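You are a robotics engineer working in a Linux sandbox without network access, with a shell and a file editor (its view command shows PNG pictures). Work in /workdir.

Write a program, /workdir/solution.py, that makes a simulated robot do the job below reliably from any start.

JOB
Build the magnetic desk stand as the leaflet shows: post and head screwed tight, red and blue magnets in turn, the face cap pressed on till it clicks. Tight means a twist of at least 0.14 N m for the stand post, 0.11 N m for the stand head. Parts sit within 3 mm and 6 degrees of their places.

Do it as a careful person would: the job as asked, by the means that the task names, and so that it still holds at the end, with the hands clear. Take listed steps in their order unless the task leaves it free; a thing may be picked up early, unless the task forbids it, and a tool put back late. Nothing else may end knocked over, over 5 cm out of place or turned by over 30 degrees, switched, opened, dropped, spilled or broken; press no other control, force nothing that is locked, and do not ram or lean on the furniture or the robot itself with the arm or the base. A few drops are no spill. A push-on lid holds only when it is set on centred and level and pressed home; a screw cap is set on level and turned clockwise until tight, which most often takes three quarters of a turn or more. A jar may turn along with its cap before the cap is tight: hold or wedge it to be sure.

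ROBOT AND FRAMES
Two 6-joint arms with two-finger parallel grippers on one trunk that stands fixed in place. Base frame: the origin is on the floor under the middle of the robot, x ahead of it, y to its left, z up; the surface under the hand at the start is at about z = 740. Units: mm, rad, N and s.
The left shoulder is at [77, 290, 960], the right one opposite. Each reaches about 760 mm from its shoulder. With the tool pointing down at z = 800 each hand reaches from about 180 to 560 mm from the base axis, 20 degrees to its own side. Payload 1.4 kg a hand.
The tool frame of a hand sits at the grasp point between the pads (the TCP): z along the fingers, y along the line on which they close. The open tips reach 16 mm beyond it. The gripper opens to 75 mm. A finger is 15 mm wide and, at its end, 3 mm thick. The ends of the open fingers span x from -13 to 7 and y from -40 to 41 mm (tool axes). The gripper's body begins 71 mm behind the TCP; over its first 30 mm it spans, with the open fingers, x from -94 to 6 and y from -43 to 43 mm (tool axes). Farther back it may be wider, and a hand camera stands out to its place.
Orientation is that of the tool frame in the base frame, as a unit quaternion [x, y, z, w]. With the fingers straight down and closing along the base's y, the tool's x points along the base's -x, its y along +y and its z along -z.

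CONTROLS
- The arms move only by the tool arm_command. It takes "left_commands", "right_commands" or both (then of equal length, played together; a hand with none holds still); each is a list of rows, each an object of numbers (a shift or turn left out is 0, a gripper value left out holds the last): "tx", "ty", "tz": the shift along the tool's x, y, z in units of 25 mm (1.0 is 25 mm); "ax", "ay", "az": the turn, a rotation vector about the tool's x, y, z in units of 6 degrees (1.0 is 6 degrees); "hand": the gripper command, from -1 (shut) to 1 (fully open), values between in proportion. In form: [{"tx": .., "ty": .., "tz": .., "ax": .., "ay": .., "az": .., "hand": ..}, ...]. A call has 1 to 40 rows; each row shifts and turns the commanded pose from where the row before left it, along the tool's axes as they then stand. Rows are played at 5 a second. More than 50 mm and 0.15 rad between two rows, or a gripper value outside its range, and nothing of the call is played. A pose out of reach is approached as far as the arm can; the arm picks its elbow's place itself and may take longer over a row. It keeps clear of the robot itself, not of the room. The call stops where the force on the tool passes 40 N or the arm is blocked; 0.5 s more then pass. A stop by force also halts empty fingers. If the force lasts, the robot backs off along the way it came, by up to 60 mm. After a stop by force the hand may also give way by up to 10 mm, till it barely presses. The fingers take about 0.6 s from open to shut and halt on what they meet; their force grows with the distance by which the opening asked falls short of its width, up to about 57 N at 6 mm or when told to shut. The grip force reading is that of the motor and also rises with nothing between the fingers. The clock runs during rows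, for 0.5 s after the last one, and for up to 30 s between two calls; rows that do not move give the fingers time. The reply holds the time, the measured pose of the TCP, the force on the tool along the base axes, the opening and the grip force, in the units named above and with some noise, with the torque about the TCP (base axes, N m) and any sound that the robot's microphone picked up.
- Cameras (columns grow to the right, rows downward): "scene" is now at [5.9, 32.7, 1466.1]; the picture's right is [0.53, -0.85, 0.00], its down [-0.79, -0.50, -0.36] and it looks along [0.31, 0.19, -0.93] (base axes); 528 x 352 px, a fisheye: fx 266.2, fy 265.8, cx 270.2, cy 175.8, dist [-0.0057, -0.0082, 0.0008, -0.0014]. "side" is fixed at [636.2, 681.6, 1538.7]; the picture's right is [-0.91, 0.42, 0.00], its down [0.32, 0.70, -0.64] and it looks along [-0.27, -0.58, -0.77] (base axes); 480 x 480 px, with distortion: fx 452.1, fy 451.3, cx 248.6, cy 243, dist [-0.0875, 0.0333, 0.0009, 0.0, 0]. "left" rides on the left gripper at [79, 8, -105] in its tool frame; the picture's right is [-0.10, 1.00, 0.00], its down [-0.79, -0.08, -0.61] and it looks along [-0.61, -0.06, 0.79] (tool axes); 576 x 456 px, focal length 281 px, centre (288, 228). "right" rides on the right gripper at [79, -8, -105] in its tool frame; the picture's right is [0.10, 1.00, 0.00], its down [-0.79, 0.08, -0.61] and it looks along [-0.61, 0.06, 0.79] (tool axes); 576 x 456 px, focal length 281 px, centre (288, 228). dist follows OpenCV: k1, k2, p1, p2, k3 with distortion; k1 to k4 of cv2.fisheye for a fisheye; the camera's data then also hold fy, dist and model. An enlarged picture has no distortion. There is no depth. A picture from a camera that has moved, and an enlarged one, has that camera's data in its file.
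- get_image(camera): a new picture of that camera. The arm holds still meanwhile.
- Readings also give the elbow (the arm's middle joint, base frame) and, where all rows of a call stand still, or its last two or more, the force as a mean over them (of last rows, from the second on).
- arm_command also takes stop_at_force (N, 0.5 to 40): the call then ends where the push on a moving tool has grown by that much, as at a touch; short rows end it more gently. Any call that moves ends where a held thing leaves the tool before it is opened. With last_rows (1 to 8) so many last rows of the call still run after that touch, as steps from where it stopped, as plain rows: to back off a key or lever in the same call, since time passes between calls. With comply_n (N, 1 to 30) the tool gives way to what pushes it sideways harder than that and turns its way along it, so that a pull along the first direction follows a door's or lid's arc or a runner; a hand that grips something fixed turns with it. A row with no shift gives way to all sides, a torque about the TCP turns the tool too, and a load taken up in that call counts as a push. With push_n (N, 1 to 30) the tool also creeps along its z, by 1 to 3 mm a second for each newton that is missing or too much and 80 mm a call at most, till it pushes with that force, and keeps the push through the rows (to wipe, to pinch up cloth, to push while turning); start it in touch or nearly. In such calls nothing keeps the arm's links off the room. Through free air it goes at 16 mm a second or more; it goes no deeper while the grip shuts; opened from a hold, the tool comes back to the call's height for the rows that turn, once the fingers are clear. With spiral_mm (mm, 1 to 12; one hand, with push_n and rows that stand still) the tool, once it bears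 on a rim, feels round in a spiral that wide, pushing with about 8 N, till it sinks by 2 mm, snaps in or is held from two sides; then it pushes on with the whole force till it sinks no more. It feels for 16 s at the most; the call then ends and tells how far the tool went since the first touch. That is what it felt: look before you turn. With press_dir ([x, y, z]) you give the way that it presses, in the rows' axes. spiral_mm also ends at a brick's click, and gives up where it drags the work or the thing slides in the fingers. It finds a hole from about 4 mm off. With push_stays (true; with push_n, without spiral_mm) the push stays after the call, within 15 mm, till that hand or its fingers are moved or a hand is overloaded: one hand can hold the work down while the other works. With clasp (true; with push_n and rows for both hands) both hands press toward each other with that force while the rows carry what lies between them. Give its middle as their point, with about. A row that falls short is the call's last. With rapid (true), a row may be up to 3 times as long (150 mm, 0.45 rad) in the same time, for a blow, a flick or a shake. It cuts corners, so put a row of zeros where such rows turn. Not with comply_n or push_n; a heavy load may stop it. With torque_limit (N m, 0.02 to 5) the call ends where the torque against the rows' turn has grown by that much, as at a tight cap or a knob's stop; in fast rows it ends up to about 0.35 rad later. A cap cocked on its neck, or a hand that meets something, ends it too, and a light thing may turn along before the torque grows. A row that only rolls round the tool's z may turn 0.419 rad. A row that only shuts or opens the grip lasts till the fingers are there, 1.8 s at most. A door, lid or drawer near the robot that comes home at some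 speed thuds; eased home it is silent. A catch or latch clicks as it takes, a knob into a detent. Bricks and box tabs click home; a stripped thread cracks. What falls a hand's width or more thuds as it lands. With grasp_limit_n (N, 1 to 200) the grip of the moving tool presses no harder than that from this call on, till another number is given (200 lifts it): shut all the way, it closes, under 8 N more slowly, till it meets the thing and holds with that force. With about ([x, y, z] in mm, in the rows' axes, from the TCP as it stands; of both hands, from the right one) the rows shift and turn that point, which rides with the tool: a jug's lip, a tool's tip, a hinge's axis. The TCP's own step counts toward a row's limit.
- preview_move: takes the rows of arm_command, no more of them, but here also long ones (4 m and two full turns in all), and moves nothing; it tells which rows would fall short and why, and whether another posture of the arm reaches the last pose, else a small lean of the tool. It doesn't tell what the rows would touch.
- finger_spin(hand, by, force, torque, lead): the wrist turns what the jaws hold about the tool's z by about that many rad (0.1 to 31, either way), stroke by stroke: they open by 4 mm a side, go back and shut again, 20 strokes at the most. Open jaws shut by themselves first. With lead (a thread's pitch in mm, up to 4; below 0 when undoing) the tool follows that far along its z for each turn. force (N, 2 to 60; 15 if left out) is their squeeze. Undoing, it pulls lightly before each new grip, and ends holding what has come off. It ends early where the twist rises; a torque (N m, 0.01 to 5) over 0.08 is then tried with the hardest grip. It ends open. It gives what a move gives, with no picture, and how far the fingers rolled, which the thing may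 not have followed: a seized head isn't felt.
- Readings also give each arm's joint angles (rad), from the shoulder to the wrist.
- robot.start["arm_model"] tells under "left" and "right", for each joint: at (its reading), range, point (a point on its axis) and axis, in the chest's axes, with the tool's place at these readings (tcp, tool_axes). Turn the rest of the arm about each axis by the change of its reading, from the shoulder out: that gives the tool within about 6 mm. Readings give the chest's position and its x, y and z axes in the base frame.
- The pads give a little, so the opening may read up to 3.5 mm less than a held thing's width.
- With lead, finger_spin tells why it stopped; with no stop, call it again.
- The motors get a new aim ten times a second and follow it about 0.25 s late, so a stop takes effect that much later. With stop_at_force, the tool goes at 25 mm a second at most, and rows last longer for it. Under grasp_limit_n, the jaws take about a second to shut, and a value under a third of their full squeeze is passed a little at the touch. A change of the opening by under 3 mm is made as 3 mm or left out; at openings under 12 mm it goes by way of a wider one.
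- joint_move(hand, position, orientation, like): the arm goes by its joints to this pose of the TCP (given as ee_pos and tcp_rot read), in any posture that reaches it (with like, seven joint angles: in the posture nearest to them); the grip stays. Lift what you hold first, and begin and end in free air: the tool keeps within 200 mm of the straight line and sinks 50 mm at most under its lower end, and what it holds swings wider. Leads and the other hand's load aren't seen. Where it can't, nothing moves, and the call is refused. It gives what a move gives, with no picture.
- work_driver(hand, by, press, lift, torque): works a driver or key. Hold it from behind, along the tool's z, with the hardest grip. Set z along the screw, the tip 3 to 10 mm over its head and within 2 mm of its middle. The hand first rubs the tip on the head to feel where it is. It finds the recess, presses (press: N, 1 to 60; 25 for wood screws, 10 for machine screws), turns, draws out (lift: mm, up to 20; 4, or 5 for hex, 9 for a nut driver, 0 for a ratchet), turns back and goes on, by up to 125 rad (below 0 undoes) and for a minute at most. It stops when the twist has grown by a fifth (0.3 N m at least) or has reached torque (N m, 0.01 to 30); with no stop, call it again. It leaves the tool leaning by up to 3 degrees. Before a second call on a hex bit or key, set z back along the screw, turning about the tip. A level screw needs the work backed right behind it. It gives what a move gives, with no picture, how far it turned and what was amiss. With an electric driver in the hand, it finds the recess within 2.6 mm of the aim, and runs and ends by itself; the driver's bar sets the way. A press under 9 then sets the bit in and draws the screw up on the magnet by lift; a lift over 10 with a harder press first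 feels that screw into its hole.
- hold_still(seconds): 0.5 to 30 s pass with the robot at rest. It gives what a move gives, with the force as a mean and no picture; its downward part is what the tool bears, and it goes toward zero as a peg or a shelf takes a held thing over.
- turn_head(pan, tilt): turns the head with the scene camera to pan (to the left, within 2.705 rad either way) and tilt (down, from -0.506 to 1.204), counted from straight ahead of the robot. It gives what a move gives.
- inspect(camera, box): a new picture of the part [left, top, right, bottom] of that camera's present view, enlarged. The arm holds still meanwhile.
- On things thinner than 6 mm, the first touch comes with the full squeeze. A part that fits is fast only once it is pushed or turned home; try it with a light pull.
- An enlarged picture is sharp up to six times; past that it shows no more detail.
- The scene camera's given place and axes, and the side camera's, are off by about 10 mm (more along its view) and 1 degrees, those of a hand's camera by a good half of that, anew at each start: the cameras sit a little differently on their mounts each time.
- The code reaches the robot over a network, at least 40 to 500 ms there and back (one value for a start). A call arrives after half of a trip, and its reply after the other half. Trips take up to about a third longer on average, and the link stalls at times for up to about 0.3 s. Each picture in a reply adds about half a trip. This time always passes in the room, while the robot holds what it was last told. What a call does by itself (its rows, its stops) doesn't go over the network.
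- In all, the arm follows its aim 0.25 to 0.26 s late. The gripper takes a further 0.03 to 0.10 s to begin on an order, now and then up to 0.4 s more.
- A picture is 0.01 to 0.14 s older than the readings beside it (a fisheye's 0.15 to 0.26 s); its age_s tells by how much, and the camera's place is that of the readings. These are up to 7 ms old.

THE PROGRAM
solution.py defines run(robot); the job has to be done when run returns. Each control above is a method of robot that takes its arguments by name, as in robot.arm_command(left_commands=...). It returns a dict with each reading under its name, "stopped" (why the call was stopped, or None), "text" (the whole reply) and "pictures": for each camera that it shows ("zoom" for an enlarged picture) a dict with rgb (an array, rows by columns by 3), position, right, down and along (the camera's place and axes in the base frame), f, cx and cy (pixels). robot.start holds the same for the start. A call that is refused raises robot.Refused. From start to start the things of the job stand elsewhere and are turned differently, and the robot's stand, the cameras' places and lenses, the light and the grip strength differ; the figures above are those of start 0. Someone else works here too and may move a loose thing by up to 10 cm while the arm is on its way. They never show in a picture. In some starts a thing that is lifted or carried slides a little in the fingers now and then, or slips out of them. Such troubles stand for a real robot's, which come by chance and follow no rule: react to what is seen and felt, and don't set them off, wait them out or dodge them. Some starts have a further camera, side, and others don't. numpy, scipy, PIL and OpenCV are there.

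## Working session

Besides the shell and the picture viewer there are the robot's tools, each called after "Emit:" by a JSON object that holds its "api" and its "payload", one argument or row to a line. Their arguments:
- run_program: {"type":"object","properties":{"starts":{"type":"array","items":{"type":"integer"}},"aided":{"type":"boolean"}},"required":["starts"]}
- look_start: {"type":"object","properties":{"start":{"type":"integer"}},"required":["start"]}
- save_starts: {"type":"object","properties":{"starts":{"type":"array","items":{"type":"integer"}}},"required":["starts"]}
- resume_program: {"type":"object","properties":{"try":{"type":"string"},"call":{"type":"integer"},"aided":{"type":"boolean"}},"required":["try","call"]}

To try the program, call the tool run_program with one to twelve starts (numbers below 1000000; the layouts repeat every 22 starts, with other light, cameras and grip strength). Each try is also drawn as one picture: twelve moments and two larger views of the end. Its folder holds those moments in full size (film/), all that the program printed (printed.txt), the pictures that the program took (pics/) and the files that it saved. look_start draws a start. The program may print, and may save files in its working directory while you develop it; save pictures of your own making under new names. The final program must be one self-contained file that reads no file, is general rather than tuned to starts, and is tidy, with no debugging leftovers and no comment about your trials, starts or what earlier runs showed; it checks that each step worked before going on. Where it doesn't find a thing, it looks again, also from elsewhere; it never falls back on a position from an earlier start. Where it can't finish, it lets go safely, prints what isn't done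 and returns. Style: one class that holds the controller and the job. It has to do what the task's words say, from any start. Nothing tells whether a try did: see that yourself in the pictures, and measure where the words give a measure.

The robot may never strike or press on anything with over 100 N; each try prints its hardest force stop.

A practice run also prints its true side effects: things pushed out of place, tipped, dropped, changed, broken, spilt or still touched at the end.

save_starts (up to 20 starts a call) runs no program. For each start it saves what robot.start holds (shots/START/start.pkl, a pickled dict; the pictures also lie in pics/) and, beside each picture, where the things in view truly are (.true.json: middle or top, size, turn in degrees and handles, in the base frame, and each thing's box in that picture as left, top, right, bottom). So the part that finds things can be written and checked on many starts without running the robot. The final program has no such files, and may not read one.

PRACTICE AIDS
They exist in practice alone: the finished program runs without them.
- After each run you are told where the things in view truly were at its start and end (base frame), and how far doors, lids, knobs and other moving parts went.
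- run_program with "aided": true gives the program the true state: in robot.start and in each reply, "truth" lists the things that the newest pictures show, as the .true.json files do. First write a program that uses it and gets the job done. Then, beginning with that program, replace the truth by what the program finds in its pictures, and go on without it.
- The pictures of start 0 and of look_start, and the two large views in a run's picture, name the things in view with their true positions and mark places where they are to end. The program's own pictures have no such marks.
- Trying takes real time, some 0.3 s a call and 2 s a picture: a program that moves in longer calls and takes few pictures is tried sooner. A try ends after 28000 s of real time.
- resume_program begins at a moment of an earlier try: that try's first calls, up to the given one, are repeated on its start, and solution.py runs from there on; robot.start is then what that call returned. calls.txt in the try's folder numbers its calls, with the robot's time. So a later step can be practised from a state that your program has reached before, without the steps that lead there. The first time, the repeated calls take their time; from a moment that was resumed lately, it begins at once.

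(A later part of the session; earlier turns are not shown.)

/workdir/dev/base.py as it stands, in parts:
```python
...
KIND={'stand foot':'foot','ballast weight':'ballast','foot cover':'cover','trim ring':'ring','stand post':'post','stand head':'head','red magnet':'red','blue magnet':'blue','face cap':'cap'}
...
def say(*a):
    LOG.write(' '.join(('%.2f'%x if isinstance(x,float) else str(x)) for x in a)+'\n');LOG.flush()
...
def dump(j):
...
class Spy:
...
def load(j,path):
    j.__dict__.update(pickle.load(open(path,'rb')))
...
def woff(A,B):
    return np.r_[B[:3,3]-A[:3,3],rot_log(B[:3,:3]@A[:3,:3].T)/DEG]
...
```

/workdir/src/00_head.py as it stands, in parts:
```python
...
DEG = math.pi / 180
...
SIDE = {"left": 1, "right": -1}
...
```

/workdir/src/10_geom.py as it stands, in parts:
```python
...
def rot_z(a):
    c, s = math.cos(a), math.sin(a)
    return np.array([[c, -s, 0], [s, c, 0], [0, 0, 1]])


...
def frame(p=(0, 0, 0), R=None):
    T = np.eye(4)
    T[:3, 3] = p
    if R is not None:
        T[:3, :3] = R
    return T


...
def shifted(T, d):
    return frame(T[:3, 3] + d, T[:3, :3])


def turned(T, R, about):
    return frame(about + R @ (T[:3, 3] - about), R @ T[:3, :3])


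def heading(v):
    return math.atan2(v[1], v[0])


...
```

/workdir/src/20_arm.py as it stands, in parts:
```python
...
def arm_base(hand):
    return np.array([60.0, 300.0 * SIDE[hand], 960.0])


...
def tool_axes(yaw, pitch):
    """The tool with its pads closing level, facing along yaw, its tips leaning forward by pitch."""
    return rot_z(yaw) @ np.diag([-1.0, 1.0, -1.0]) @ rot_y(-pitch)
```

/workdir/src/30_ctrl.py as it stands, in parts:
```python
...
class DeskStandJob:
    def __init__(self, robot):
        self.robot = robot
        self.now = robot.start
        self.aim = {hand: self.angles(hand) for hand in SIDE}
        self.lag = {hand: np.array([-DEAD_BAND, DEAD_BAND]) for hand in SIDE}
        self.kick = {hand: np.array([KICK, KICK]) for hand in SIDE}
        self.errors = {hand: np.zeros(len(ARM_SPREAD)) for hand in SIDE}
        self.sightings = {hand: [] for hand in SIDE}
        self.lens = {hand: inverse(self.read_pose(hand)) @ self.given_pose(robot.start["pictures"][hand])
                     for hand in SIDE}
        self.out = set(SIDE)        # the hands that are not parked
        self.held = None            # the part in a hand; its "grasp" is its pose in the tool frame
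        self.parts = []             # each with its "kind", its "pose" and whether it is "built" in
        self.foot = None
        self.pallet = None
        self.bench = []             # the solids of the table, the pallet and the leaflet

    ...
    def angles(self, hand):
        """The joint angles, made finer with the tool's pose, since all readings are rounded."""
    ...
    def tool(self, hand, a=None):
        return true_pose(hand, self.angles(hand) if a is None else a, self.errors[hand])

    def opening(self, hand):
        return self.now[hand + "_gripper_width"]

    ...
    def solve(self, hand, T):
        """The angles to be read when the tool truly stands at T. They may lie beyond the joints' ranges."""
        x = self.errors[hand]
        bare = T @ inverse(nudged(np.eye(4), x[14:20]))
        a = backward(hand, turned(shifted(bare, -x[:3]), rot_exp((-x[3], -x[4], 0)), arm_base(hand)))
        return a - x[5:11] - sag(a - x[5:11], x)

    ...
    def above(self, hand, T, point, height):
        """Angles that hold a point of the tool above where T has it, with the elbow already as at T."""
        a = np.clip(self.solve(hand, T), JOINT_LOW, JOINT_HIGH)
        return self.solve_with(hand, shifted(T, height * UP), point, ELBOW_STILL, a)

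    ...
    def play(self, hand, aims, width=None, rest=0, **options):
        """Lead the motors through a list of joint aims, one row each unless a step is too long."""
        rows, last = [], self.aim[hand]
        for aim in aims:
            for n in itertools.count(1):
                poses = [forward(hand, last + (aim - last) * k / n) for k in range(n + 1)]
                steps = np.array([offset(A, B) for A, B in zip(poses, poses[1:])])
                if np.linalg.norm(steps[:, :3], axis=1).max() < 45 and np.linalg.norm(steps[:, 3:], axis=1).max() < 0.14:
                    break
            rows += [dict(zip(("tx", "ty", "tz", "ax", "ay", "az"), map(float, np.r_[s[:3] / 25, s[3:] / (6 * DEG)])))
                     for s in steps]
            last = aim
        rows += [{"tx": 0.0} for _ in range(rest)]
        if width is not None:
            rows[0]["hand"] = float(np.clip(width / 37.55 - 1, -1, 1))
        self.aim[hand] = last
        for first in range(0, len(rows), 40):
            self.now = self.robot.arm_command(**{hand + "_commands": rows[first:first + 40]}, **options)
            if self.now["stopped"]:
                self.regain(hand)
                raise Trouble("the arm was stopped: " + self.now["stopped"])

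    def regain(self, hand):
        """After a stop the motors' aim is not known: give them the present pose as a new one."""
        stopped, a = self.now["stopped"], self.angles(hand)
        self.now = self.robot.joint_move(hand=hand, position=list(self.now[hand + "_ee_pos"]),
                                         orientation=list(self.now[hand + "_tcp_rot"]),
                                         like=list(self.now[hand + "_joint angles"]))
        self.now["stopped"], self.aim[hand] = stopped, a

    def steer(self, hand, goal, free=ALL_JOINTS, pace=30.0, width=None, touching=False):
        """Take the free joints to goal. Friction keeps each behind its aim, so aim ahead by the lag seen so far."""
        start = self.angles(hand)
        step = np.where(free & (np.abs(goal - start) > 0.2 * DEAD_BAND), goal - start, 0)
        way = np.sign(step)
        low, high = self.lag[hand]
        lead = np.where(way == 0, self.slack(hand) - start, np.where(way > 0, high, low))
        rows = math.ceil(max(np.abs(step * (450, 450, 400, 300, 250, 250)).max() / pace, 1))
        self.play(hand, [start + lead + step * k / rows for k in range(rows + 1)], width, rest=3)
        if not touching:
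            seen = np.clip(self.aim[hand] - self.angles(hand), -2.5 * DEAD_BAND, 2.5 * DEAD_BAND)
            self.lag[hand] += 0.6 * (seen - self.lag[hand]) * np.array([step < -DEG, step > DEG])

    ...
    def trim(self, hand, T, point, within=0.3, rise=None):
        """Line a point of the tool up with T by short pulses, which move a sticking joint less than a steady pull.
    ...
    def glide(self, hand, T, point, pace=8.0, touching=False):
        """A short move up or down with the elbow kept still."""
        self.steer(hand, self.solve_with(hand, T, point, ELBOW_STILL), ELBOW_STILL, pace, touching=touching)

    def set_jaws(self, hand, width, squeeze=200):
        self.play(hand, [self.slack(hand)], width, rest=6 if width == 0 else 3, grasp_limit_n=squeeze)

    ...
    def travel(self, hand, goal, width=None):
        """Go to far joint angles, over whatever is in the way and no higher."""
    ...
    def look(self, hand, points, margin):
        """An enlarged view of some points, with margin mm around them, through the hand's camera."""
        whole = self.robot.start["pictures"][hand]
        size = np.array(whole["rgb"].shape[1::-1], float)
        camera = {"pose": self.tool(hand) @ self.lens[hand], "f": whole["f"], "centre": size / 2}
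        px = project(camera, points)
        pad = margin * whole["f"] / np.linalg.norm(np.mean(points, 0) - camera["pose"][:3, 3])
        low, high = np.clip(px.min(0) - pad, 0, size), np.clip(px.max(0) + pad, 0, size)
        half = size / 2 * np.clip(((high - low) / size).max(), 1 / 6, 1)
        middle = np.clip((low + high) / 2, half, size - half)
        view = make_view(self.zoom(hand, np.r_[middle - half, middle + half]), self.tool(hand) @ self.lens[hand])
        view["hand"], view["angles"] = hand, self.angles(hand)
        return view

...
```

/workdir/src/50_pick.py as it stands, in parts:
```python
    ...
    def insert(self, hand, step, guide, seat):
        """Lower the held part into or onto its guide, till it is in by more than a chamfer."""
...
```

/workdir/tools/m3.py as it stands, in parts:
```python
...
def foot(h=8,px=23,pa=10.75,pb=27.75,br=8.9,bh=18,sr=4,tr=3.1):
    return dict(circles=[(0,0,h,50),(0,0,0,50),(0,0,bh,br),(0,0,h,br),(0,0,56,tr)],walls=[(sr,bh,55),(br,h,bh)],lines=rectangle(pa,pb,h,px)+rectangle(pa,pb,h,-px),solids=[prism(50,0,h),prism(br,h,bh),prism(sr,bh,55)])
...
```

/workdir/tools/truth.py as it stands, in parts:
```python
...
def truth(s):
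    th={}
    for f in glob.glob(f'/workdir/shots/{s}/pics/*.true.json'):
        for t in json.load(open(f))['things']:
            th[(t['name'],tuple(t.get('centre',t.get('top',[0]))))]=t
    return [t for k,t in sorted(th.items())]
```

```bash
cd /workdir && cat src/50_pick.py; cat dev/base.py dev/t4.py dev/t_survey.py
```

```text
    # ------------------------------------------------------------ choosing a grip

    def awkwardness(self, hand, T, width, solids):
        """How tight the room is around the tool at T and above it, and how strained the arm."""
        a = self.solve(hand, T)
        if not self.within_reach(hand, a, 0.12):
            return math.inf
        balls = moved_balls(T, gripper_balls(round(width)))
        room = gaps(np.vstack([balls + (0, 0, lift, 0) for lift in (0, 25, 60, 110)]), solids)
        if room.min() < -0.5:
            return math.inf
        strain = np.maximum(np.r_[0.85 - a[2], a[2] - 2.45, np.abs(a[3:]) - (1.25, 0.9, 1.5)], 0)
        return float(np.sum(np.maximum(7 - room, 0) ** 2) / 4 + 100 * strain @ strain + 2 * (a[4] ** 2 + a[5] ** 2))

    def best_turn(self, hand, kind, pose, pitch, width, solids):
        """The least awkward of the grips around a part at pose: its cost and its yaw."""
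        yaws = np.arange(0, 360, 180 if kind == "ballast" else 10) * DEG
        return min((self.awkwardness(hand, pose @ grip_pose(kind, yaw, pitch), width, solids), yaw) for yaw in yaws)

    def plan(self, part, seat, hands):
        """The best way to take a part and set it at seat: (cost, hand, pitch, yaw at the part, yaw at the seat)."""
        kind, grip = part["kind"], GRIPS[part["kind"]]
        here, there = self.obstacles(), self.obstacles([part])
        ways = []
        for hand, degrees in itertools.product(hands, range(-30, 56, 5)):
            pitch = degrees * DEG
            cost, yaw = self.best_turn(hand, kind, part["pose"], pitch, grip.width + 2 * grip.play, here)
            if cost < math.inf:
                more, final = self.best_turn(hand, kind, seat, pitch, grip.width + 4, there)
                ways.append((cost + more + ((degrees - 10) / 9) ** 2 + (hand not in self.out), hand, pitch, yaw, final))
        return min(ways, default=(math.inf,))

    # ------------------------------------------------------------ picking up

    def level_under(self, point):
        on_pallet = np.all(np.abs(apply(inverse(self.pallet), point)[:2]) < PALLET)
        return MAT if on_pallet else TABLE

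    def see_part(self, hand, part, doubt):
        """Measure a loose part's pose through the hand's camera; tells whether it is there."""
        kind, shape = part["kind"], SHAPES[part["kind"]]
        view = self.screened(self.look(hand, part_points(kind, part["pose"]), doubt + 4), part)
        seen, info, share = find_shape(view, shape, [part["pose"]], doubt, spread(doubt, doubt, 4, 5, 5, 10))
        if share < 0.4:
            return False
        level = self.level_under(seen[:3, 3])
        flat = frame((*seen[:2, 3], level), rot_between(seen[:3, 2], UP) @ seen[:3, :3])
        if tilt_of(seen) < 6 * DEG and abs(seen[2, 3] - level) < 7:
            seen = self.learn(view, seen, info, flat, (50, 50, 0.5, 0.6, 0.6, 90))
            seen = fit_shape(self.screened(view, part), shape, seen, (flat, spread(9, 9, 0.6, 0.3, 0.3, 9)), (4, 3, 2))[0]
        part["pose"] = seen
        return True

    def pick(self, hand, part, yaw, pitch):
        kind, grip = part["kind"], GRIPS[part["kind"]]
        width = grip.width + 2 * grip.play
        tips = np.array([1.5, 0, 14])
        first = part["pose"]

        def goal(lift=0.0):
            pose = frame(part["pose"][:3, 3], rot_between(first[:3, 2], part["pose"][:3, 2]) @ first[:3, :3])
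            return shifted((part["pose"] if kind == "ballast" else pose) @ grip_pose(kind, yaw, pitch), lift * UP)

        over = part_balls(kind)[:, 2].max() - grip.height + 18
        self.travel(hand, self.above(hand, goal(), tips, over), max(width, 40))
        if not self.see_part(hand, part, 12):
            raise Trouble("the %s is not where it was" % kind)
        self.steer(hand, self.above(hand, goal(), tips, over - 10), pace=10, width=width)
        self.trim(hand, goal(over - 10), tips, 1.0, 3.0)
        self.glide(hand, goal(1.5), tips)
        self.trim(hand, goal(), tips, 0.6, 0.9)
        if not self.see_part(hand, part, 3):
            raise Trouble("the %s is not between the fingers" % kind)
        self.trim(hand, goal(), tips, 0.6, 0.9)
        self.set_jaws(hand, 0, grip.squeeze)
        if not -4.5 < self.opening(hand) - grip.width < 1.5:
            raise Trouble("the fingers did not close on the %s" % kind)
        grasp = inverse(self.tool(hand)) @ part["pose"]
        middle = apply(grasp, (0, 0, grip.height + 4))
        across = grasp[:3, 1] * np.sign(grasp[1, 1]) if kind == "ballast" else np.cross(grasp[:3, 2], np.cross((0, 1, 0), grasp[:3, 2]))
        part["grasp"] = shifted(turned(grasp, rot_between(across, (0, 1, 0)), middle), (0, -middle[1], 0))
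        self.held = part
        self.glide(hand, shifted(self.tool(hand), 25 * UP), tips)

    # ------------------------------------------------------------ putting in

    def watch(self, hand, guide, seat, doubt):
        """Look at the held part and at the part it goes onto. Returns the seat, given on that part, as it is seen."""
        part = self.held
        shape, held = SHAPES[part["kind"]], self.tool(hand) @ part["grasp"]
        points = np.r_[part_points(part["kind"], held), part_points(guide["kind"], guide["pose"])]
        near = np.abs(points[:, 2] - held[2, 3]) < 62
        view = self.look(hand, points[near], 4)
        turn = np.kron(np.eye(2), part["grasp"][:3, :3])
        firm = turn.T @ spread(1.0, 0.3, 0.7, 0.7, 2, 0.7) @ turn
        seen, _, share = find_shape(self.screened(view, part), shape, [held], doubt, firm)
        if share < 0.3:
            raise Trouble("the %s is not seen in the hand" % part["kind"])
        part["grasp"] = inverse(self.tool(hand)) @ seen
        pose, info, share = find_shape(self.screened(view, guide), SHAPES[guide["kind"]], [guide["pose"]], 7,
                                       spread(3, 3, 0.8, 0.3, 0.3, 1))
        if share < 0.35:
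            raise Trouble("the %s is not seen" % guide["kind"])
        return pose @ seat

    def insert(self, hand, step, guide, seat):
        """Lower the held part into or onto its guide, till it is in by more than a chamfer."""
        part = self.held
        at = guide["pose"] @ seat

        def goal(height):
            return at @ frame((0, 0, height)) @ inverse(part["grasp"])

        def tip():
            return part["grasp"][:3, 3]

        hover = max(step.entry + 16, 27 if step.guide == "head" else 0, 0)
        self.travel(hand, self.above(hand, goal(step.entry), tip(), hover - step.entry))
        at = self.watch(hand, guide, seat, 6)
        for attempt in range(6):
            self.glide(hand, goal(step.entry + 5), tip())
            self.trim(hand, goal(step.entry), tip(), 0.6)
            at = self.watch(hand, guide, seat, 2)
            self.trim(hand, goal(step.entry - 0.5), tip(), 0.25)
            self.steer(hand, self.solve_with(hand, goal(step.entry - 9), tip(), WRIST_JOINTS | SHOULDER), SHOULDER, 3, touching=True)
            at = self.watch(hand, guide, seat, 2)
            if self.height_over(hand, goal(step.entry), tip()) < -2.3:
                return at
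            self.glide(hand, goal(step.entry + 12), tip())
        raise Trouble("the %s does not go in" % part["kind"])

    def let_go(self, hand, play):
        part = self.held
        part["pose"] = self.tool(hand) @ part["grasp"]
        self.set_jaws(hand, GRIPS[part["kind"]].width + 2 * play)
        self.held = None

    def seat_for(self, step):
        guide = next(p for p in self.parts if p["kind"] == step.guide)
        count = sum(p["built"] for p in self.parts if p["kind"] == step.kind)
        x, y = 0, 0
        if step.kind == "ballast":
            x = (23, -23)[count]
        elif step.kind in ("red", "blue"):
            x, y = POCKETS[2 * count + (step.kind == "blue")]
        return guide, frame((x, y, step.height))

    def fetch(self, step):
        guide, seat = self.seat_for(step)
        loose = [p for p in self.parts if p["kind"] == step.kind and not p["built"]]
        way, part = min(((self.plan(p, guide["pose"] @ seat, SIDE), p) for p in loose), key=lambda w: w[0][0])
        _, hand, pitch, yaw, final = way
        self.calibrate(hand)
        self.pick(hand, part, yaw, pitch)
        return hand, part, guide, seat @ frame(R=rot_z(final - yaw))

    def place(self, step):
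        hand, part, guide, seat = self.fetch(step)
        at = self.insert(hand, step, guide, seat)
        self.glide(hand, at @ frame((0, 0, -6)) @ inverse(part["grasp"]), part["grasp"][:3, 3], 4, touching=True)
        at = self.watch(hand, guide, seat, 2)
        self.let_go(hand, 4)
        self.glide(hand, shifted(self.tool(hand), 25 * UP), np.zeros(3))
        view = self.screened(self.look(hand, part_points(step.kind, at), 8), part)
        seen, _, share = find_shape(view, SHAPES[step.kind], [at], 4, spread(3, 3, 2, 4, 4, 5))
        part["pose"], part["built"] = seen, True

import pickle,time,os,sys
np.set_printoptions(precision=2,suppress=True,linewidth=200)
KIND={'stand foot':'foot','ballast weight':'ballast','foot cover':'cover','trim ring':'ring','stand post':'post','stand head':'head','red magnet':'red','blue magnet':'blue','face cap':'cap'}
LOG=open('log.txt','w')
def say(*a):
    LOG.write(' '.join(('%.2f'%x if isinstance(x,float) else str(x)) for x in a)+'\n');LOG.flush()
VIEWS=[];_fit=fit_shape;_make=make_view
def make_view(p,pose):
    v=_make(p,pose);v['n']=len(VIEWS);v['fits']={};VIEWS.append(v)
    for o in VIEWS[:-3]:
        o.pop('edges',None)
    return v
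def name_of(shape):
    return next((k for k,s in SHAPES.items() if s is shape),'other')
def fit_shape(view,shape,T,prior,*a,**k):
    r=_fit(view,shape,T,prior,*a,**k);n=name_of(shape)
    if 'fits' in view:
        key=(n,tuple(np.round(prior[0][:2,3]/25)) if n in('red','ballast') else 0)
        if r[2]>view['fits'].get(key,(0,0,-1))[2]:view['fits'][key]=(n,r[0],r[2],seen_edges(view,shape,r[0],7)[1],list(view['screens']))
    return r
def dump(j):
    os.makedirs('v',exist_ok=True)
    for v in VIEWS:
        im=v['rgb'].copy()
        for i,((n,T,s,px,_),col) in enumerate(zip(v['fits'].values(),[(255,0,255),(255,255,0),(0,255,255),(255,128,0)]*20)):
            for p in px: cv2.circle(im,tuple(np.round(p*16).astype(int)),10,col,-1,cv2.LINE_AA,4)
            cv2.putText(im,'%s %.2f'%(n,s),(5,30+16*i),0,.5,col)
        cv2.imwrite('v/%03d.png'%v['n'],im[...,::-1])
    pickle.dump([{k:x for k,x in v.items() if k not in('lab','edges')} for v in VIEWS],open('views.pkl','wb'))
class Spy:
    def __init__(s,r):s.r=r;s.start=r.start;s.Refused=r.Refused;s.n=0
    def __getattr__(s,k):
        f=getattr(s.r,k)
        def g(**kw):
            s.n+=1;r=f(**kw);s.last=r
            t=[l for l in r['text'].split('\n') if any(w in l.lower() for w in('sound','click','thud','crack','heard','short','stopped'))]
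            if t or r.get('stopped'):say('  !call',s.n,k,r.get('stopped'),t)
            return r
        return g
STATE=('aim','lag','errors','sightings','lens','out','held','parts','foot','pallet','bench')
def save(j,tag):
    pickle.dump({k:v for k,v in j.__dict__.items() if k not in('robot','now')},open('state_%s.pkl'%tag,'wb'));say('STATE',tag,'call',j.robot.n)
def load(j,path):
    j.__dict__.update(pickle.load(open(path,'rb')))
def from_truth(j,s):
    sys.path.insert(0,'/workdir/tools');from truth import truth
    for t in truth(s%22):
        c=np.array(t['centre'])
        if t['name']=='desk stand pallet':j.pallet=frame((c[0],c[1],MAT))
        if t['name'] in KIND:
            k=KIND[t['name']];yaw=t['yaw']*DEG+(math.pi/2 if k in('ballast','foot') else 0)
            j.parts.append(dict(kind=k,pose=frame((c[0],c[1],t['foot_top_z'][0]),rot_z(yaw)),built=k=='foot'))
    j.foot=next(p for p in j.parts if p['kind']=='foot')
    box=lambda lo,hi:hull(apply(j.pallet,corners(lo,hi)))
    j.bench=[box((-210,-900,-300),(700,900,-12)),box((-150,-350,-12),(150,350,0)),hull(apply(j.pallet,[(x,y,z) for y in(-300,370) for x,z in((175,-12),(320,230),(450,230),(450,-12))]))]
def trace(cls,name,after):
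    f=getattr(cls,name)
    def g(self,*a,**k):
        n=self.robot.n;r=f(self,*a,**k)
        try:after(self,r,self.robot.n-n,*a,**k)
        except Exception as e:say('trace',name,repr(e))
        return r
    setattr(cls,name,g)
def off(A,B):
    e=offset(A,B);return np.r_[e[:3],e[3:]/DEG]
def woff(A,B):
    return np.r_[B[:3,3]-A[:3,3],rot_log(B[:3,:3]@A[:3,:3].T)/DEG]
def fits():
    v=VIEWS[-1];return 'v%d '%v['n']+' '.join('%s %.2f'%(f[0],f[2]) for f in v['fits'].values())
J=DeskStandJob
trace(J,'trim',lambda j,r,n,h,T,pt,*a,**k:say('   trim',n,r,apply(j.tool(h),pt)-apply(T,pt)) if VERB>1 or not r else 0)
trace(J,'see_part',lambda j,r,n,h,p,d:say(' see',fits(),r,p['pose'][:3,3],'tilt',tilt_of(p['pose'])/DEG) if VERB or not r else 0)
trace(J,'watch',lambda j,r,n,h,g,s,d:say(' watch',fits(),'guide',woff(g['pose']@s,r)[:3],'held',woff(r,j.tool(h)@j.held['grasp']),'grasp',j.held['grasp'][:3,3]) if VERB else 0)
trace(J,'pick',lambda j,r,n,h,p,yaw,pitch:say('PICK',p['kind'],h,'pitch',pitch/DEG,'calls',n,'open',j.opening(h),'grasp',p['grasp'][:3,3],'#',j.robot.n))
trace(J,'calibrate',lambda j,r,n,h:n and say('CAL',h,len(j.sightings[h]),'res',np.abs([off(k,j.tool(h,a)@rel) for a,rel,k,W in j.sightings[h]]).max(0),'off',j.errors[h][5:11]/DEG,'lens',j.lens[h][:3,3]))
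VERB=2
trace(J,'steer',lambda j,r,n,h,goal,free=ALL_JOINTS,*a,**k:say('   steer miss',(j.angles(h)-goal)*free/DEG,'at',goal,'#',j.robot.n) if not k.get('touching') and np.abs((j.angles(h)-goal)*free).max()>1.2*DEG else 0)
VERB=1
def run(robot):
    robot=Spy(robot);j=DeskStandJob(robot)
    try:
        for h in SIDE:j.park(h)
        from_truth(j,0)
        j.calibrate('left');save(j,'cal')
        for i,step in enumerate(STEPS[:4]):
            t=time.time();j.place(step)
            say('DONE',step.kind,fits(),[woff(j.foot['pose'],p['pose'])[:5] for p in j.parts if p['built'] and p['kind']==step.kind],time.time()-t);save(j,str(i))
    finally:dump(j)
import pickle
def fish(p,P):
    T=DeskStandJob.given_pose(p);q=(np.array(P,float)-T[:3,3])@T[:3,:3]
    return cv2.fisheye.projectPoints(q.reshape(-1,1,3),np.zeros(3),np.zeros(3),np.array([[p['f'],0,p['cx']],[0,p['fy'],p['cy']],[0,0,1.]]),np.array(p['dist'],float))[0].reshape(-1,2)
def run(robot):
    j=DeskStandJob(robot);log={'start':robot.start}
    for h in SIDE:
        j.play(h,[backward(h,frame((208,476*SIDE[h],980),tool_axes(SIDE[h]*50*DEG,0)))],rest=2)
    j.now=robot.turn_head(pan=0,tilt=1.0)
    robot.hold_still(seconds=0.5)
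    p=j.picture('scene');log['scene']=p
    c=np.array([t['centre'] for t in robot.start['truth'] if t['name']=='desk stand pallet'][0])
    log['tiles']=[]
    for dy in(-290,0,290):
        u=fish(p,[c+[dx,dy+e,0] for dx in(-230,260) for e in(-170,170)]);m=(u.min(0)+u.max(0))/2;half=(u.max(0)-u.min(0)).max()/2
        log['tiles'].append(j.picture('scene',[*(m-half),*(m+half)]))
    log['tips']=[]
    for h in SIDE:
        for w in (16,44,70):
            j.play(h,[backward(h,frame(c+[-70,60*SIDE[h]+(-110 if h=='right' else 0),130],tool_axes(-SIDE[h]*20*DEG,0)))],width=w,rest=5)
            log['tips'].append((h,j.opening(h),j.lens[h],j.picture(h,[288-25-w,160,288+25+w,260])))
        j.play(h,[backward(h,frame((208,476*SIDE[h],980),tool_axes(SIDE[h]*50*DEG,0)))])
    pickle.dump(log,open('log.pkl','wb'))
```

View /workdir/start0/pics/000_scene.png

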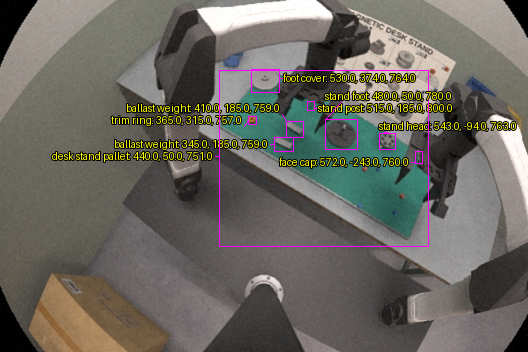

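```bash
cd /workdir && cat build.sh; cat runs/018_start0/log.txt; ls runs/018_start0 runs/018_start0/v; cat tools/vis.py tools/truth.py tools/mont.py; tail -25 runs/018_start0/calls.txt | cut -c1-260
```

```text
#!/bin/bash
# usage: build.sh [dev tail file]; without one builds the final program
cd /workdir
if [ -n "$1" ]; then cat src/[0-8]*.py "$@" > solution.py; else cat src/*.py > solution.py; fi
python3 -m py_compile solution.py
   steer miss [-0.36 -0.28  0.5  -1.21  0.38 -0.02] at [-0.45  0.57  1.66  0.6  -0.17  0.69] # 19
CAL left 7 res [0.55 0.88 0.75 0.15 0.12 0.16] off [ 0.68  0.59  0.85  2.25 -3.64 -0.95] lens [ 73.28  11.36 -96.73]
STATE cal call 29
 see v8 ballast 0.71 True [409.55 186.41 751.75] tilt 0.06
 see v9 ballast 0.83 True [410.63 187.35 751.6 ] tilt 0.08
  !call 47 arm_command stopped in row 9 (left hand): the held thing left the tool; the commanded pose is now the measured one ['stopped in row 9 (left hand): the held thing left the tool; the commanded pose is now the measured one']
runs/018_start0:
calls.txt
film
film.png
log.txt
pics
printed.txt
solution.py
state_cal.pkl
v
views.pkl

runs/018_start0/v:
000.png
001.png
002.png
003.png
004.png
005.png
006.png
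007.png
008.png
009.png
import sys,pickle,glob,os
sys.path.insert(0,'/workdir/tools')
for f in sorted(glob.glob('/workdir/src/[0-2]*.py')): exec(compile(open(f).read(),f,'exec'))
from mont import mont
from truth import truth
np.set_printoptions(precision=2,suppress=True,linewidth=200)
def campose(c): 
    U,_,V=np.linalg.svd(np.array([c['right'],c['down'],c['along']]).T);return frame(c['position'],U@V)
def draw(view,items,scale=1,crop=None):
    im=cv2.resize(view['rgb'],None,fx=scale,fy=scale,interpolation=cv2.INTER_CUBIC).copy()
    for (shape,T),col in zip(items,[(255,0,255),(255,255,0),(0,255,255),(255,128,0)]*5):
        _,px,_=seen_edges(view,shape,T,7)
        for p in px: cv2.circle(im,tuple(np.round(((p+.5)*scale-.5)*16).astype(int)),10,col,-1,cv2.LINE_AA,4)
    return im
def load_views(run,idx):
    V=pickle.load(open(glob.glob(f'/workdir/runs/{run}*/views.pkl')[0],'rb'));out=[]
    for i in idx:
        o=V[i];v=make_view(dict(rgb=o['rgb'],f=o['f'],cx=o['centre'][0]+.5,cy=o['centre'][1]+.5),o['pose']);out.append({**o,**v})
    return out
def last_fit(v,kind):
    f=[f for f in v['fits'].values() if f[0]==kind][-1];v['screens']=f[4];return f[1]
import json,glob,os
def truth(s):
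    th={}
    for f in glob.glob(f'/workdir/shots/{s}/pics/*.true.json'):
        for t in json.load(open(f))['things']:
            th[(t['name'],tuple(t.get('centre',t.get('top',[0]))))]=t
    return [t for k,t in sorted(th.items())]
import sys,glob
from PIL import Image,ImageDraw
def mont(files,cols=3,w=576,out='/workdir/v/m.png'):
    ims=[Image.open(f).convert('RGB') if isinstance(f,str) else Image.fromarray(f) for f in files]
    ims=[i.resize((w,int(i.height*w/i.width)),Image.LANCZOS) if i.width!=w else i for i in ims]
    h=max(i.height for i in ims);n=len(ims)
    W=Image.new('RGB',(w*min(cols,n),h*((n+cols-1)//cols)))
    for k,i in enumerate(ims):
        if isinstance(files[k],str): ImageDraw.Draw(i).text((3,3),files[k].split('/')[-1],fill=(255,255,0))
        W.paste(i,((k%cols)*w,(k//cols)*h))
    W.save(out)
if __name__=='__main__':
    mont(sys.argv[3:],int(sys.argv[1]),int(sys.argv[2]))
24 56.9 s arm_command
25 59.5 s arm_command
26 59.8 s inspect
27 62.3 s arm_command
28 65.9 s arm_command
29 66.2 s inspect
30 70.3 s arm_command
31 72.2 s arm_command
32 72.5 s inspect
33 74.9 s arm_command
34 77.1 s arm_command
35 78.8 s arm_command
36 80.5 s arm_command
37 82.1 s arm_command
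38 83.7 s arm_command
39 85.4 s arm_command
40 87.0 s arm_command
41 88.7 s arm_command
42 90.3 s arm_command
43 90.6 s inspect
44 92.7 s arm_command
45 94.3 s arm_command
46 96.5 s arm_command
47 99.0 s arm_command
48 100.1 s joint_move
```

```bash
cd /workdir && python3 tools/mont.py 2 576 runs/018_start0/v/008.png runs/018_start0/v/009.png && cat runs/018_start0/printed.txt | tail -20 | cut -c1-400; ls runs/018_start0/film
```

```text
    self.pick(hand, part, yaw, pitch)
    ~~~~~~~~~^^^^^^^^^^^^^^^^^^^^^^^^
  File "solution.py", line 1079, in g
    n=self.robot.n;r=f(self,*a,**k)
                     ~^^^^^^^^^^^^^
  File "solution.py", line 936, in pick
    self.glide(hand, shifted(self.tool(hand), 25 * UP), tips)
    ~~~~~~~~~~^^^^^^^^^^^^^^^^^^^^^^^^^^^^^^^^^^^^^^^^^^^^^^^
  File "solution.py", line 691, in glide
    self.steer(hand, self.solve_with(hand, T, point, ELBOW_STILL), ELBOW_STILL, pace, touching=touching)
    ~~~~~~~~~~^^^^^^^^^^^^^^^^^^^^^^^^^^^^^^^^^^^^^^^^^^^^^^^^^^^^^^^^^^^^^^^^^^^^^^^^^^^^^^^^^^^^^^^^^^
  File "solution.py", line 1079, in g
    n=self.robot.n;r=f(self,*a,**k)
                     ~^^^^^^^^^^^^^
  File "solution.py", line 656, in steer
    self.play(hand, [start + lead + step * k / rows for k in range(rows + 1)], width, rest=3)
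    ~~~~~~~~~^^^^^^^^^^^^^^^^^^^^^^^^^^^^^^^^^^^^^^^^^^^^^^^^^^^^^^^^^^^^^^^^^^^^^^^^^^^^^^^^
  File "solution.py", line 638, in play
    raise Trouble("the arm was stopped: " + self.now["stopped"])
<run_path>.Trouble: the arm was stopped: stopped in row 9 (left hand): the held thing left the tool; the commanded pose is now the measured one
00_0s.png
01_7s.png
02_19s.png
03_26s.png
04_38s.png
05_46s.png
06_59s.png
07_66s.png
08_79s.png
09_85s.png
10_97s.png
11_100s.png
```

View /workdir/v/m.png

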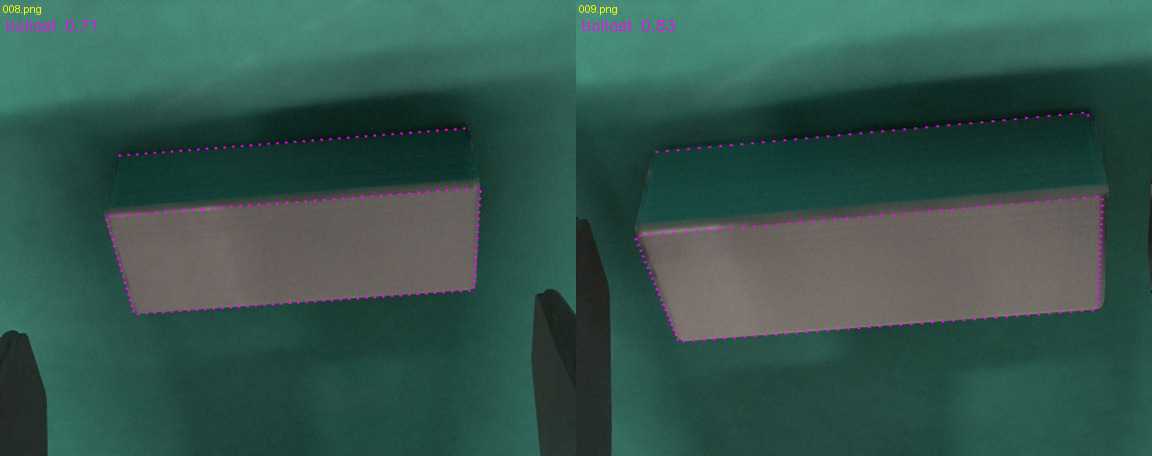

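```bash
cd /workdir && for d in runs/010_* runs/016* runs/017* runs/018*; do echo $d $(stat -c %y $d/solution.py | cut -c12-19) $(stat -c %y $d/printed.txt | cut -c12-19) $(tail -1 $d/calls.txt); done; cat runs/016*/log.txt | cut -c1-220 | head -70
```

```text
runs/010_start11 21:25:01 21:25:01 22 30.2 s arm_command
runs/010_start12 21:25:01 21:25:10 8 7.9 s inspect
runs/010_start14 21:25:16 21:25:17
runs/010_start15 21:25:01 21:25:01 22 33.0 s arm_command
runs/010_start17 21:24:42 21:25:00 15 19.0 s arm_command
runs/010_start2 21:24:43 21:25:01 15 21.5 s arm_command
runs/010_start22 21:24:44 21:24:44 22 30.7 s arm_command
runs/010_start5 21:24:43 21:24:46 1 2.8 s arm_command
runs/010_start6 21:24:59 21:25:08 8 8.5 s inspect
runs/010_start8 21:25:16 21:25:33 15 23.0 s arm_command
runs/016_start0 21:57:28 21:57:28 251 453.4 s inspect
runs/017_start3 22:08:40 22:08:40 193 342.6 s inspect
runs/018_start0 22:16:36 22:17:50 48 100.1 s joint_move
CAL left 7 res [0.4  0.88 0.62 0.31 0.16 0.15] off [-0.03  0.03  1.44  1.99 -3.82 -1.75] lens [ 73.26  11.36 -96.7 ]
STATE cal call 29
 see v8 ballast 0.68 ballast 0.69 True [412.12 185.44 751.9 ] tilt 0.07
   trim 0 True [ 0.32 -0.31  1.07]
   trim 8 True [0.73 0.15 0.54]
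 see v9 ballast 0.79 ballast 0.75 True [413.41 184.95 751.68] tilt 0.39
   trim 5 True [ 0.51 -0.02  0.39]
PICK ballast left pitch 10.00 calls 21 open 53.40 grasp [ 3.78 -0.   22.94] # 50
 watch v10 ballast 0.78 foot 0.37 guide [ 1.04 -2.07  0.09] held [-8.58  6.48 44.84  0.31  3.11  0.25] grasp [ 4.07 -0.   23.02]
   trim 2 True [-0.81  0.17 -1.45]
 watch v11 ballast 0.73 foot 0.22 guide [0. 0. 0.] held [ 0.61 -1.89  2.99  0.73  4.84 -0.21] grasp [ 3.65 -0.   22.76]
   trim 4 True [-0.18  0.05 -0.72]
 watch v12 ballast 0.78 foot 0.23 guide [0. 0. 0.] held [-0.55 -0.19  1.41  1.46  5.    0.4 ] grasp [ 3.62 -0.   22.75]
 watch v13 ballast 0.80 foot 0.22 guide [0. 0. 0.] held [-0.21 -0.05  0.94  2.38  4.21  0.38] grasp [ 3.61  0.   22.74]
DONE ballast v14 ballast 0.31 [array([21.36, -2.02,  0.55,  1.1 , -3.29])] 80.10
STATE 0 call 69
 see v15 ballast 0.66 ballast 0.68 True [347.15 187.33 751.62] tilt 0.05
   trim 2 True [-0.41 -0.71  0.24]
   trim 6 True [0.27 0.12 0.21]
 see v16 ballast 0.73 ballast 0.72 True [347.73 188.41 752.92] tilt 0.31
   trim 1 True [-0.68  0.12  0.07]
PICK ballast left pitch 10.00 calls 18 open 53.40 grasp [ 2.83 -0.   22.99] # 87
 watch v17 ballast 0.86 foot 0.22 guide [0. 0. 0.] held [-0.32  0.21 17.03 -0.18 -3.84  0.34] grasp [ 2.48 -0.36 23.48]
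   trim 2 True [ 1.49 -1.59  5.23]
 watch v18 ballast 0.68 foot 0.71 guide [ 0.83 -0.31  0.81] held [ 1.13 -1.37  8.13 -1.99 -3.73  0.08] grasp [ 2.07 -0.44 23.85]
   trim 8 True [ 1.67 -1.58  4.71]
 watch v19 ballast 0.86 foot 0.65 guide [ 0.03 -0.14  0.12] held [ 0.17  0.27 -1.33 -1.54 -3.27  0.18] grasp [ 2.1  -0.34 23.83]
 watch v20 ballast 0.90 foot 0.62 guide [ 0.23 -0.5   0.02] held [ 0.26  0.25 -1.42 -1.5  -3.34  0.21] grasp [ 2.02 -0.35 23.93]
DONE ballast v21 ballast 0.86 [array([-22.95,   0.19,   4.2 ,   0.  ,  -3.83]), array([21.36, -2.02,  0.55,  1.1 , -3.29])] 76.08
STATE 1 call 110
 see v22 cover 0.49 True [538.37 369.1  752.02] tilt 0.03
   trim 0 True [-0.69  0.32  2.13]
   trim 12 False [ 0.66 -0.44  1.45]
 see v23 cover 0.46 True [537.66 367.53 752.04] tilt 0.00
   trim 10 True [-0.17 -0.27  0.73]
PICK cover left pitch 10.00 calls 31 open 23.80 grasp [ 5.18  0.   33.06] # 141
 watch v24 cover 0.55 foot 0.83 guide [ 1.08 -1.21  0.04] held [-5.29  0.3  52.96 -0.82 -1.68 -0.42] grasp [ 5.26 -0.05 31.51]
   trim 2 True [ 1.36 -0.25  2.88]
 watch v25 cover 0.56 foot 0.23 guide [0. 0. 0.] held [ 2.25 -1.39 40.22 -0.39 -2.41 -0.27] grasp [ 5.38 -0.02 31.18]
   trim 2 True [ 1.29 -0.79  4.6 ]
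 watch v26 cover 0.58 foot 0.82 guide [ 0.57 -1.32 -0.06] held [-1.31  1.21 35.24  0.01 -1.35 -0.45] grasp [ 5.43 -0.02 30.97]
   trim 2 True [ 0.46 -0.55  4.2 ]
 watch v27 cover 0.57 foot 0.21 guide [0. 0. 0.] held [ 0.99 -1.87 41.13 -0.38 -2.05 -0.29] grasp [ 5.45 -0.02 30.99]
   trim 4 True [ 1.32 -1.    4.74]
 watch v28 cover 0.56 foot 0.83 guide [ 0.59 -1.68 -0.13] held [-1.1   1.13 35.17 -0.09 -1.37 -0.38] grasp [ 5.43 -0.02 31.  ]
   trim 2 True [ 1.42 -1.19  5.13]
 watch v29 cover 0.59 foot 0.86 guide [ 0.96 -1.54  0.18] held [ 0.93 -1.33 41.9  -0.82 -2.05 -0.24] grasp [ 5.5  -0.03 30.9 ]
   trim 1 True [ 1.49 -1.2   5.35]
 watch v30 cover 0.57 foot 0.82 guide [-0.02 -2.35 -0.1 ] held [-0.13  0.3  31.58 -0.24 -1.33 -0.39] grasp [ 5.46 -0.03 30.94]
 watch v31 cover 0.58 foot 0.21 guide [0. 0. 0.] held [ 0.64 -4.14 22.72 -0.18 -1.09 -0.23] grasp [ 5.54 -0.01 30.75]
DONE cover v32 cover 0.45 [array([ 1.76, -2.75, 11.39,  4.02,  1.16])] 194.48
STATE 2 call 177
 see v33 ring 0.75 True [368.3  314.47 752.19] tilt 0.15
   trim 1 True [ 0.66  0.16 -1.59]
   trim 3 True [0.32 0.52 0.31]
 see v34 ring 0.78 True [368.57 313.66 752.27] tilt 0.17
   trim 4 True [0.63 0.17 0.02]
PICK ring left pitch 10.00 calls 16 open 23.10 grasp [ 3.24  0.   19.23] # 193
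 watch v35 ring 0.90 foot 0.21 guide [0. 0. 0.] held [ 3.55 -2.61 44.42 -1.39 -1.93  0.1 ] grasp [ 3.5   0.01 18.24]
   trim 2 True [ 2.67 -2.86 11.87]
 watch v36 ring 0.89 foot 0.32 guide [-0.55 -0.47  0.05] held [ 3.2  -2.27 32.89 -0.94 -1.02  0.09] grasp [ 3.61  0.03 18.15]
   trim 0 True [ 3.23 -2.26 12.39]
 watch v37 ring 0.85 foot 0.27 guide [0. 0. 0.] held [-0.78 -0.77 19.92 -0.61  0.06  0.08] grasp [ 3.59  0.05 18.03]
   trim 3 True [-0.49 -0.25  0.68]
 watch v38 ring 0.84 foot 0.29 guide [0. 0. 0.] held [-0.49 -0.21 21.73 -0.58 -0.29  0.09] grasp [ 3.62  0.06 17.97]
   trim 5 True [ 0.35 -0.42  1.25]
 watch v39 ring 0.84 foot 0.23 guide [0. 0. 0.] held [-0.38 -0.36 20.05 -0.54 -0.25  0.15] grasp [ 3.65  0.06 17.92]
   trim 1 True [ 1.58 -0.86  6.14]
 watch v40 ring 0.88 foot 0.29 guide [0. 0. 0.] held [ 1.59 -0.83 27.13 -0.82 -0.94  0.17] grasp [ 3.67  0.07 17.92]
   trim 12 False [ 0.51 -0.71  5.65]tail: cannot open 'runs/010_start14/calls.txt' for reading: No such file or directory
```

```bash
cd /workdir && cat dev/t5.py dev/t3.py; python3 - <<'E'
import pickle
s=pickle.load(open('shots/0/start.pkl','rb'))
print(s.keys()); print(s['text'][:300])
import sys; sys.path.insert(0,'tools')
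from truth import truth
for t in truth(0): print({k:v for k,v in t.items() if k!='box'})
E
```

```text
def run(robot):
    robot=Spy(robot);j=DeskStandJob(robot)
    try:
        for h in SIDE:j.park(h)
        from_truth(j,3)
        for h,kinds in(('left',('ballast','cover','ring','post')),('right',('head','cap','red'))):
            j.calibrate(h);j.sight_stand(h)
            for k in kinds:
                p=min((p for p in j.parts if p['kind']==k),key=lambda p:abs(np.linalg.norm((p['pose'][:3,3]-arm_base(h))[:2])-380))
                for d,sw,pi in((150,0,0),(150,25,15),(150,-25,30),(190,0,-15),(140,0,42)):
                    pts=part_points(k,p['pose']);a=j.stance(h,pts.mean(0),d,sw*DEG,pi*DEG)
                    if a is None:continue
                    j.travel(h,a,75);v=j.screened(j.look(h,pts,7),p);v['kind']=k;v['guess']=p['pose']
                    T,_,s=find_shape(v,SHAPES[k],p['pose'],8,1,turns=np.arange(6)*10*DEG if k=='head' else(0,));say(v['n'],k,s,woff(p['pose'],T))
    finally:dump(j)
def run(robot):
    robot=Spy(robot);j=DeskStandJob(robot);L=[];rng=np.random.default_rng(1)
    for h,p in (('left',(450,120,900)),('right',(400,-150,880))):
        T=frame(p,tool_axes(heading(p-arm_base(h)),20*DEG));j.steer(h,j.solve(h,T));a0=j.angles(h);j.play(h,[a0],rest=3)
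        for n,amp in ((40,np.array([1.,0,0,2.5,2.5,2.5])),(26,np.array([0,3.5,0,0,0,0]))):
            o=[]
            for k in range(n):
                a=j.angles(h);u=amp*rng.uniform(.3,1,6)*DEG*np.where(rng.random(6)<.5+(a0-a)/DEG/3,1,-1)
                j.play(h,[a+u,a],rest=2);o.append((u,j.angles(h)-a))
            L.append(np.degrees(o))
        j.park(h)
    pickle.dump(L,open('log.pkl','wb'))
dict_keys(['stopped', 'text', 't', 'left_ee_pos', 'left_tcp_rot', 'left_wrist_force', 'left_moment', 'left_gripper_width', 'left_finger_force', 'left_joint angles', 'left_elbow', 'right_ee_pos', 'right_tcp_rot', 'right_wrist_force', 'right_moment', 'right_gripper_width', 'right_finger_force', 'right_joint angles', 'right_elbow', 'chest position', 'chest axes', 'head pan, tilt', 'pictures', 'arm_model'])
t: 0.0
left_ee_pos: [306.7, 125.8, 992.7]
left_tcp_rot: [0.007, 1.0, -0.005, -0.002]
left_wrist_force: [0.0, -0.7, -0.5]
left_moment: [0.01, 0.0, 0.03]
left_gripper_width: 75.1
left_finger_force: 0.0
left_joint angles: [0.536, 0.257, 0.0, 1.485, 1.398, 1.56, 0.522]
left_elbow: [135.0, 256.2, 1215.1]
{'name': 'ballast weight', 'centre': [345.0, 185.0, 759.0], 'size': [54.0, 20.0, 15.0], 'yaw': -87.0, 'tilt': 0, 'foot_top_z': [752.0, 767.0]}
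{'name': 'ballast weight', 'centre': [410.0, 185.0, 759.0], 'size': [54.0, 20.0, 15.0], 'yaw': -94.0, 'tilt': 0, 'foot_top_z': [752.0, 767.0]}
{'name': 'blue magnet', 'centre': [298.0, -106.0, 758.0], 'size': [12.0, 12.0, 12.0], 'yaw': -91.0, 'tilt': 0, 'foot_top_z': [752.0, 764.0]}
{'name': 'blue magnet', 'centre': [340.0, -216.0, 758.0], 'size': [12.0, 12.0, 12.0], 'yaw': -90.0, 'tilt': 0, 'foot_top_z': [752.0, 764.0]}
{'name': 'blue magnet', 'centre': [437.0, -108.0, 758.0], 'size': [12.0, 12.0, 12.0], 'yaw': 151.0, 'tilt': 0, 'foot_top_z': [752.0, 764.0]}
{'name': 'desk stand pallet', 'centre': [440.0, 50.0, 751.0], 'size': [700.0, 300.0, 23.0], 'yaw': -90.0, 'tilt': 0, 'foot_top_z': [740.0, 763.0]}
{'name': 'face cap', 'centre': [572.0, -243.0, 760.0], 'size': [59.0, 59.0, 16.0], 'yaw': -43.0, 'tilt': 0, 'foot_top_z': [752.0, 768.0]}
{'name': 'foot cover', 'centre': [530.0, 374.0, 764.0], 'size': [100.0, 100.0, 25.0], 'yaw': -153.0, 'tilt': 0, 'foot_top_z': [752.0, 777.0]}
{'name': 'red magnet', 'centre': [400.0, -216.0, 758.0], 'size': [12.0, 12.0, 12.0], 'yaw': -90.0, 'tilt': 0, 'foot_top_z': [752.0, 764.0]}
{'name': 'red magnet', 'centre': [411.0, -69.0, 758.0], 'size': [12.0, 12.0, 12.0], 'yaw': 22.0, 'tilt': 0, 'foot_top_z': [752.0, 764.0]}
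{'name': 'red magnet', 'centre': [608.0, 64.0, 746.0], 'size': [12.0, 12.0, 12.0], 'yaw': 130.0, 'tilt': 0, 'foot_top_z': [740.0, 752.0]}
{'name': 'stand foot', 'centre': [480.0, 50.0, 780.0], 'size': [100.0, 100.0, 56.0], 'yaw': -90.0, 'tilt': 0, 'foot_top_z': [752.0, 808.0]}
{'name': 'stand head', 'centre': [543.0, -94.0, 763.0], 'size': [59.0, 59.0, 23.0], 'yaw': 141.0, 'tilt': 0, 'foot_top_z': [752.0, 775.0]}
{'name': 'stand post', 'centre': [515.0, 185.0, 800.0], 'size': [20.0, 20.0, 96.0], 'yaw': -90.0, 'tilt': 0, 'foot_top_z': [752.0, 848.0]}
{'name': 'trim ring', 'centre': [365.0, 315.0, 757.0], 'size': [24.0, 24.0, 10.0], 'yaw': -90.0, 'tilt': 0, 'foot_top_z': [752.0, 762.0]}
```

```bash
cd /workdir && python3 - <<'E'
import re
p='src/30_ctrl.py';s=open(p).read()
a=s.index('    def regain(self, hand):');b=s.index('    def steer(')
s=s[:a]+s[b:]
s=s.replace('''                self.regain(hand)
''','''                self.aim[hand] = self.angles(hand)
''')
s=s.replace('''        self.out = set(SIDE) ''','''        self.optics = {name: (p["f"], np.array(p["rgb"].shape[1::-1], float)) for name, p in robot.start["pictures"].items()}
        self.out = set(SIDE) ''')
s=s.replace('''        whole = self.robot.start["pictures"][hand]
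        size = np.array(whole["rgb"].shape[1::-1], float)
        camera = {"pose": self.tool(hand) @ self.lens[hand], "f": whole["f"], "centre": size / 2}''','''        f, size = self.optics[hand]
        camera = {"pose": self.tool(hand) @ self.lens[hand], "f": f, "centre": size / 2}''')
s=s.replace('margin * whole["f"] /','margin * f /')
open(p,'w').write(s)
p='dev/base.py';s=open(p).read()
s=s.replace('''    pickle.dump({k:v for k,v in j.__dict__.items() if k not in('robot','now')},open('state_%s.pkl'%tag,'wb'));say('STATE',tag,'call',j.robot.n)''',
'''    pickle.dump({'call':j.robot.n,**{k:v for k,v in j.__dict__.items() if k not in('robot','now')}},open('state_%s.pkl'%tag,'wb'));say('STATE',tag,'call',j.robot.n)''')
s=s.replace('''def from_truth''','''def begin(robot,run=None,tag=None):
    robot=Spy(robot)
    if run is None:return DeskStandJob(robot)
    import glob
    j=DeskStandJob.__new__(DeskStandJob);j.robot=robot;load(j,glob.glob('/workdir/runs/%s*/state_%s.pkl'%(run,tag))[0]);robot.n=j.__dict__.pop('call',29)
    j.now=robot.hold_still(seconds=0.5)
    if not hasattr(j,'optics'):j.optics={h:(281.,np.array([576.,456.])) for h in SIDE}
    return j
def true_of(j,kind):
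    return [(t['centre'],t['yaw'],t['tilt']) for t in j.robot.last.get('truth',[]) if KIND.get(t['name'])==kind]
def from_truth''')
open(p,'w').write(s)
E
cat > dev/t6.py <<'E'
VERB=1
def run(robot):
    j=begin(robot,'018','cal');h='left'
    try:
        f=j.foot['pose'];tips=np.array([1.5,0,14])
        yaw=heading(f[:3,3]-arm_base(h));R=tool_axes(yaw,15*DEG)
        T=frame(f[:3,3]+(0,0,11)-R@(1.5,0,16),R)
        j.travel(h,j.above(h,T,tips,70),45)
        j.glide(h,T,tips);j.trim(h,T,tips,.5,1);j.set_jaws(h,0);say('open',j.opening(h))
        def rep(tag):say(tag,woff(T,j.tool(h)),'lag',(j.aim[h]-j.angles(h))/DEG,j.now[h+'_wrist_force'],j.now[h+'_moment'],j.opening(h))
        rep('grip');a0=j.aim[h].copy();b0=j.angles(h)
        for d in (3,6,10,15):
            j.play(h,[a0+j.solve(h,turned(j.tool(h,b0),rot_z(-d*DEG),f[:3,3]))-b0],rest=2);rep('turn %d'%d)
        j.robot.get_image(camera=h)
        j.play(h,[a0],rest=2);rep('back')
        for d in (10,20,30):
            j.play(h,[a0+j.solve(h,shifted(j.tool(h,b0),(-d,0,0)))-b0],rest=2);rep('shift %d'%d)
        j.play(h,[a0],rest=2);rep('back')
        for d in (10,20,30):
            j.play(h,[a0+j.solve(h,shifted(j.tool(h,b0),(0,0,d)))-b0],rest=2);rep('lift %d'%d)
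        j.robot.get_image(camera=h)
    finally:dump(j)
E
./build.sh dev/base.py dev/t6.py
```

```text
(no output)
```

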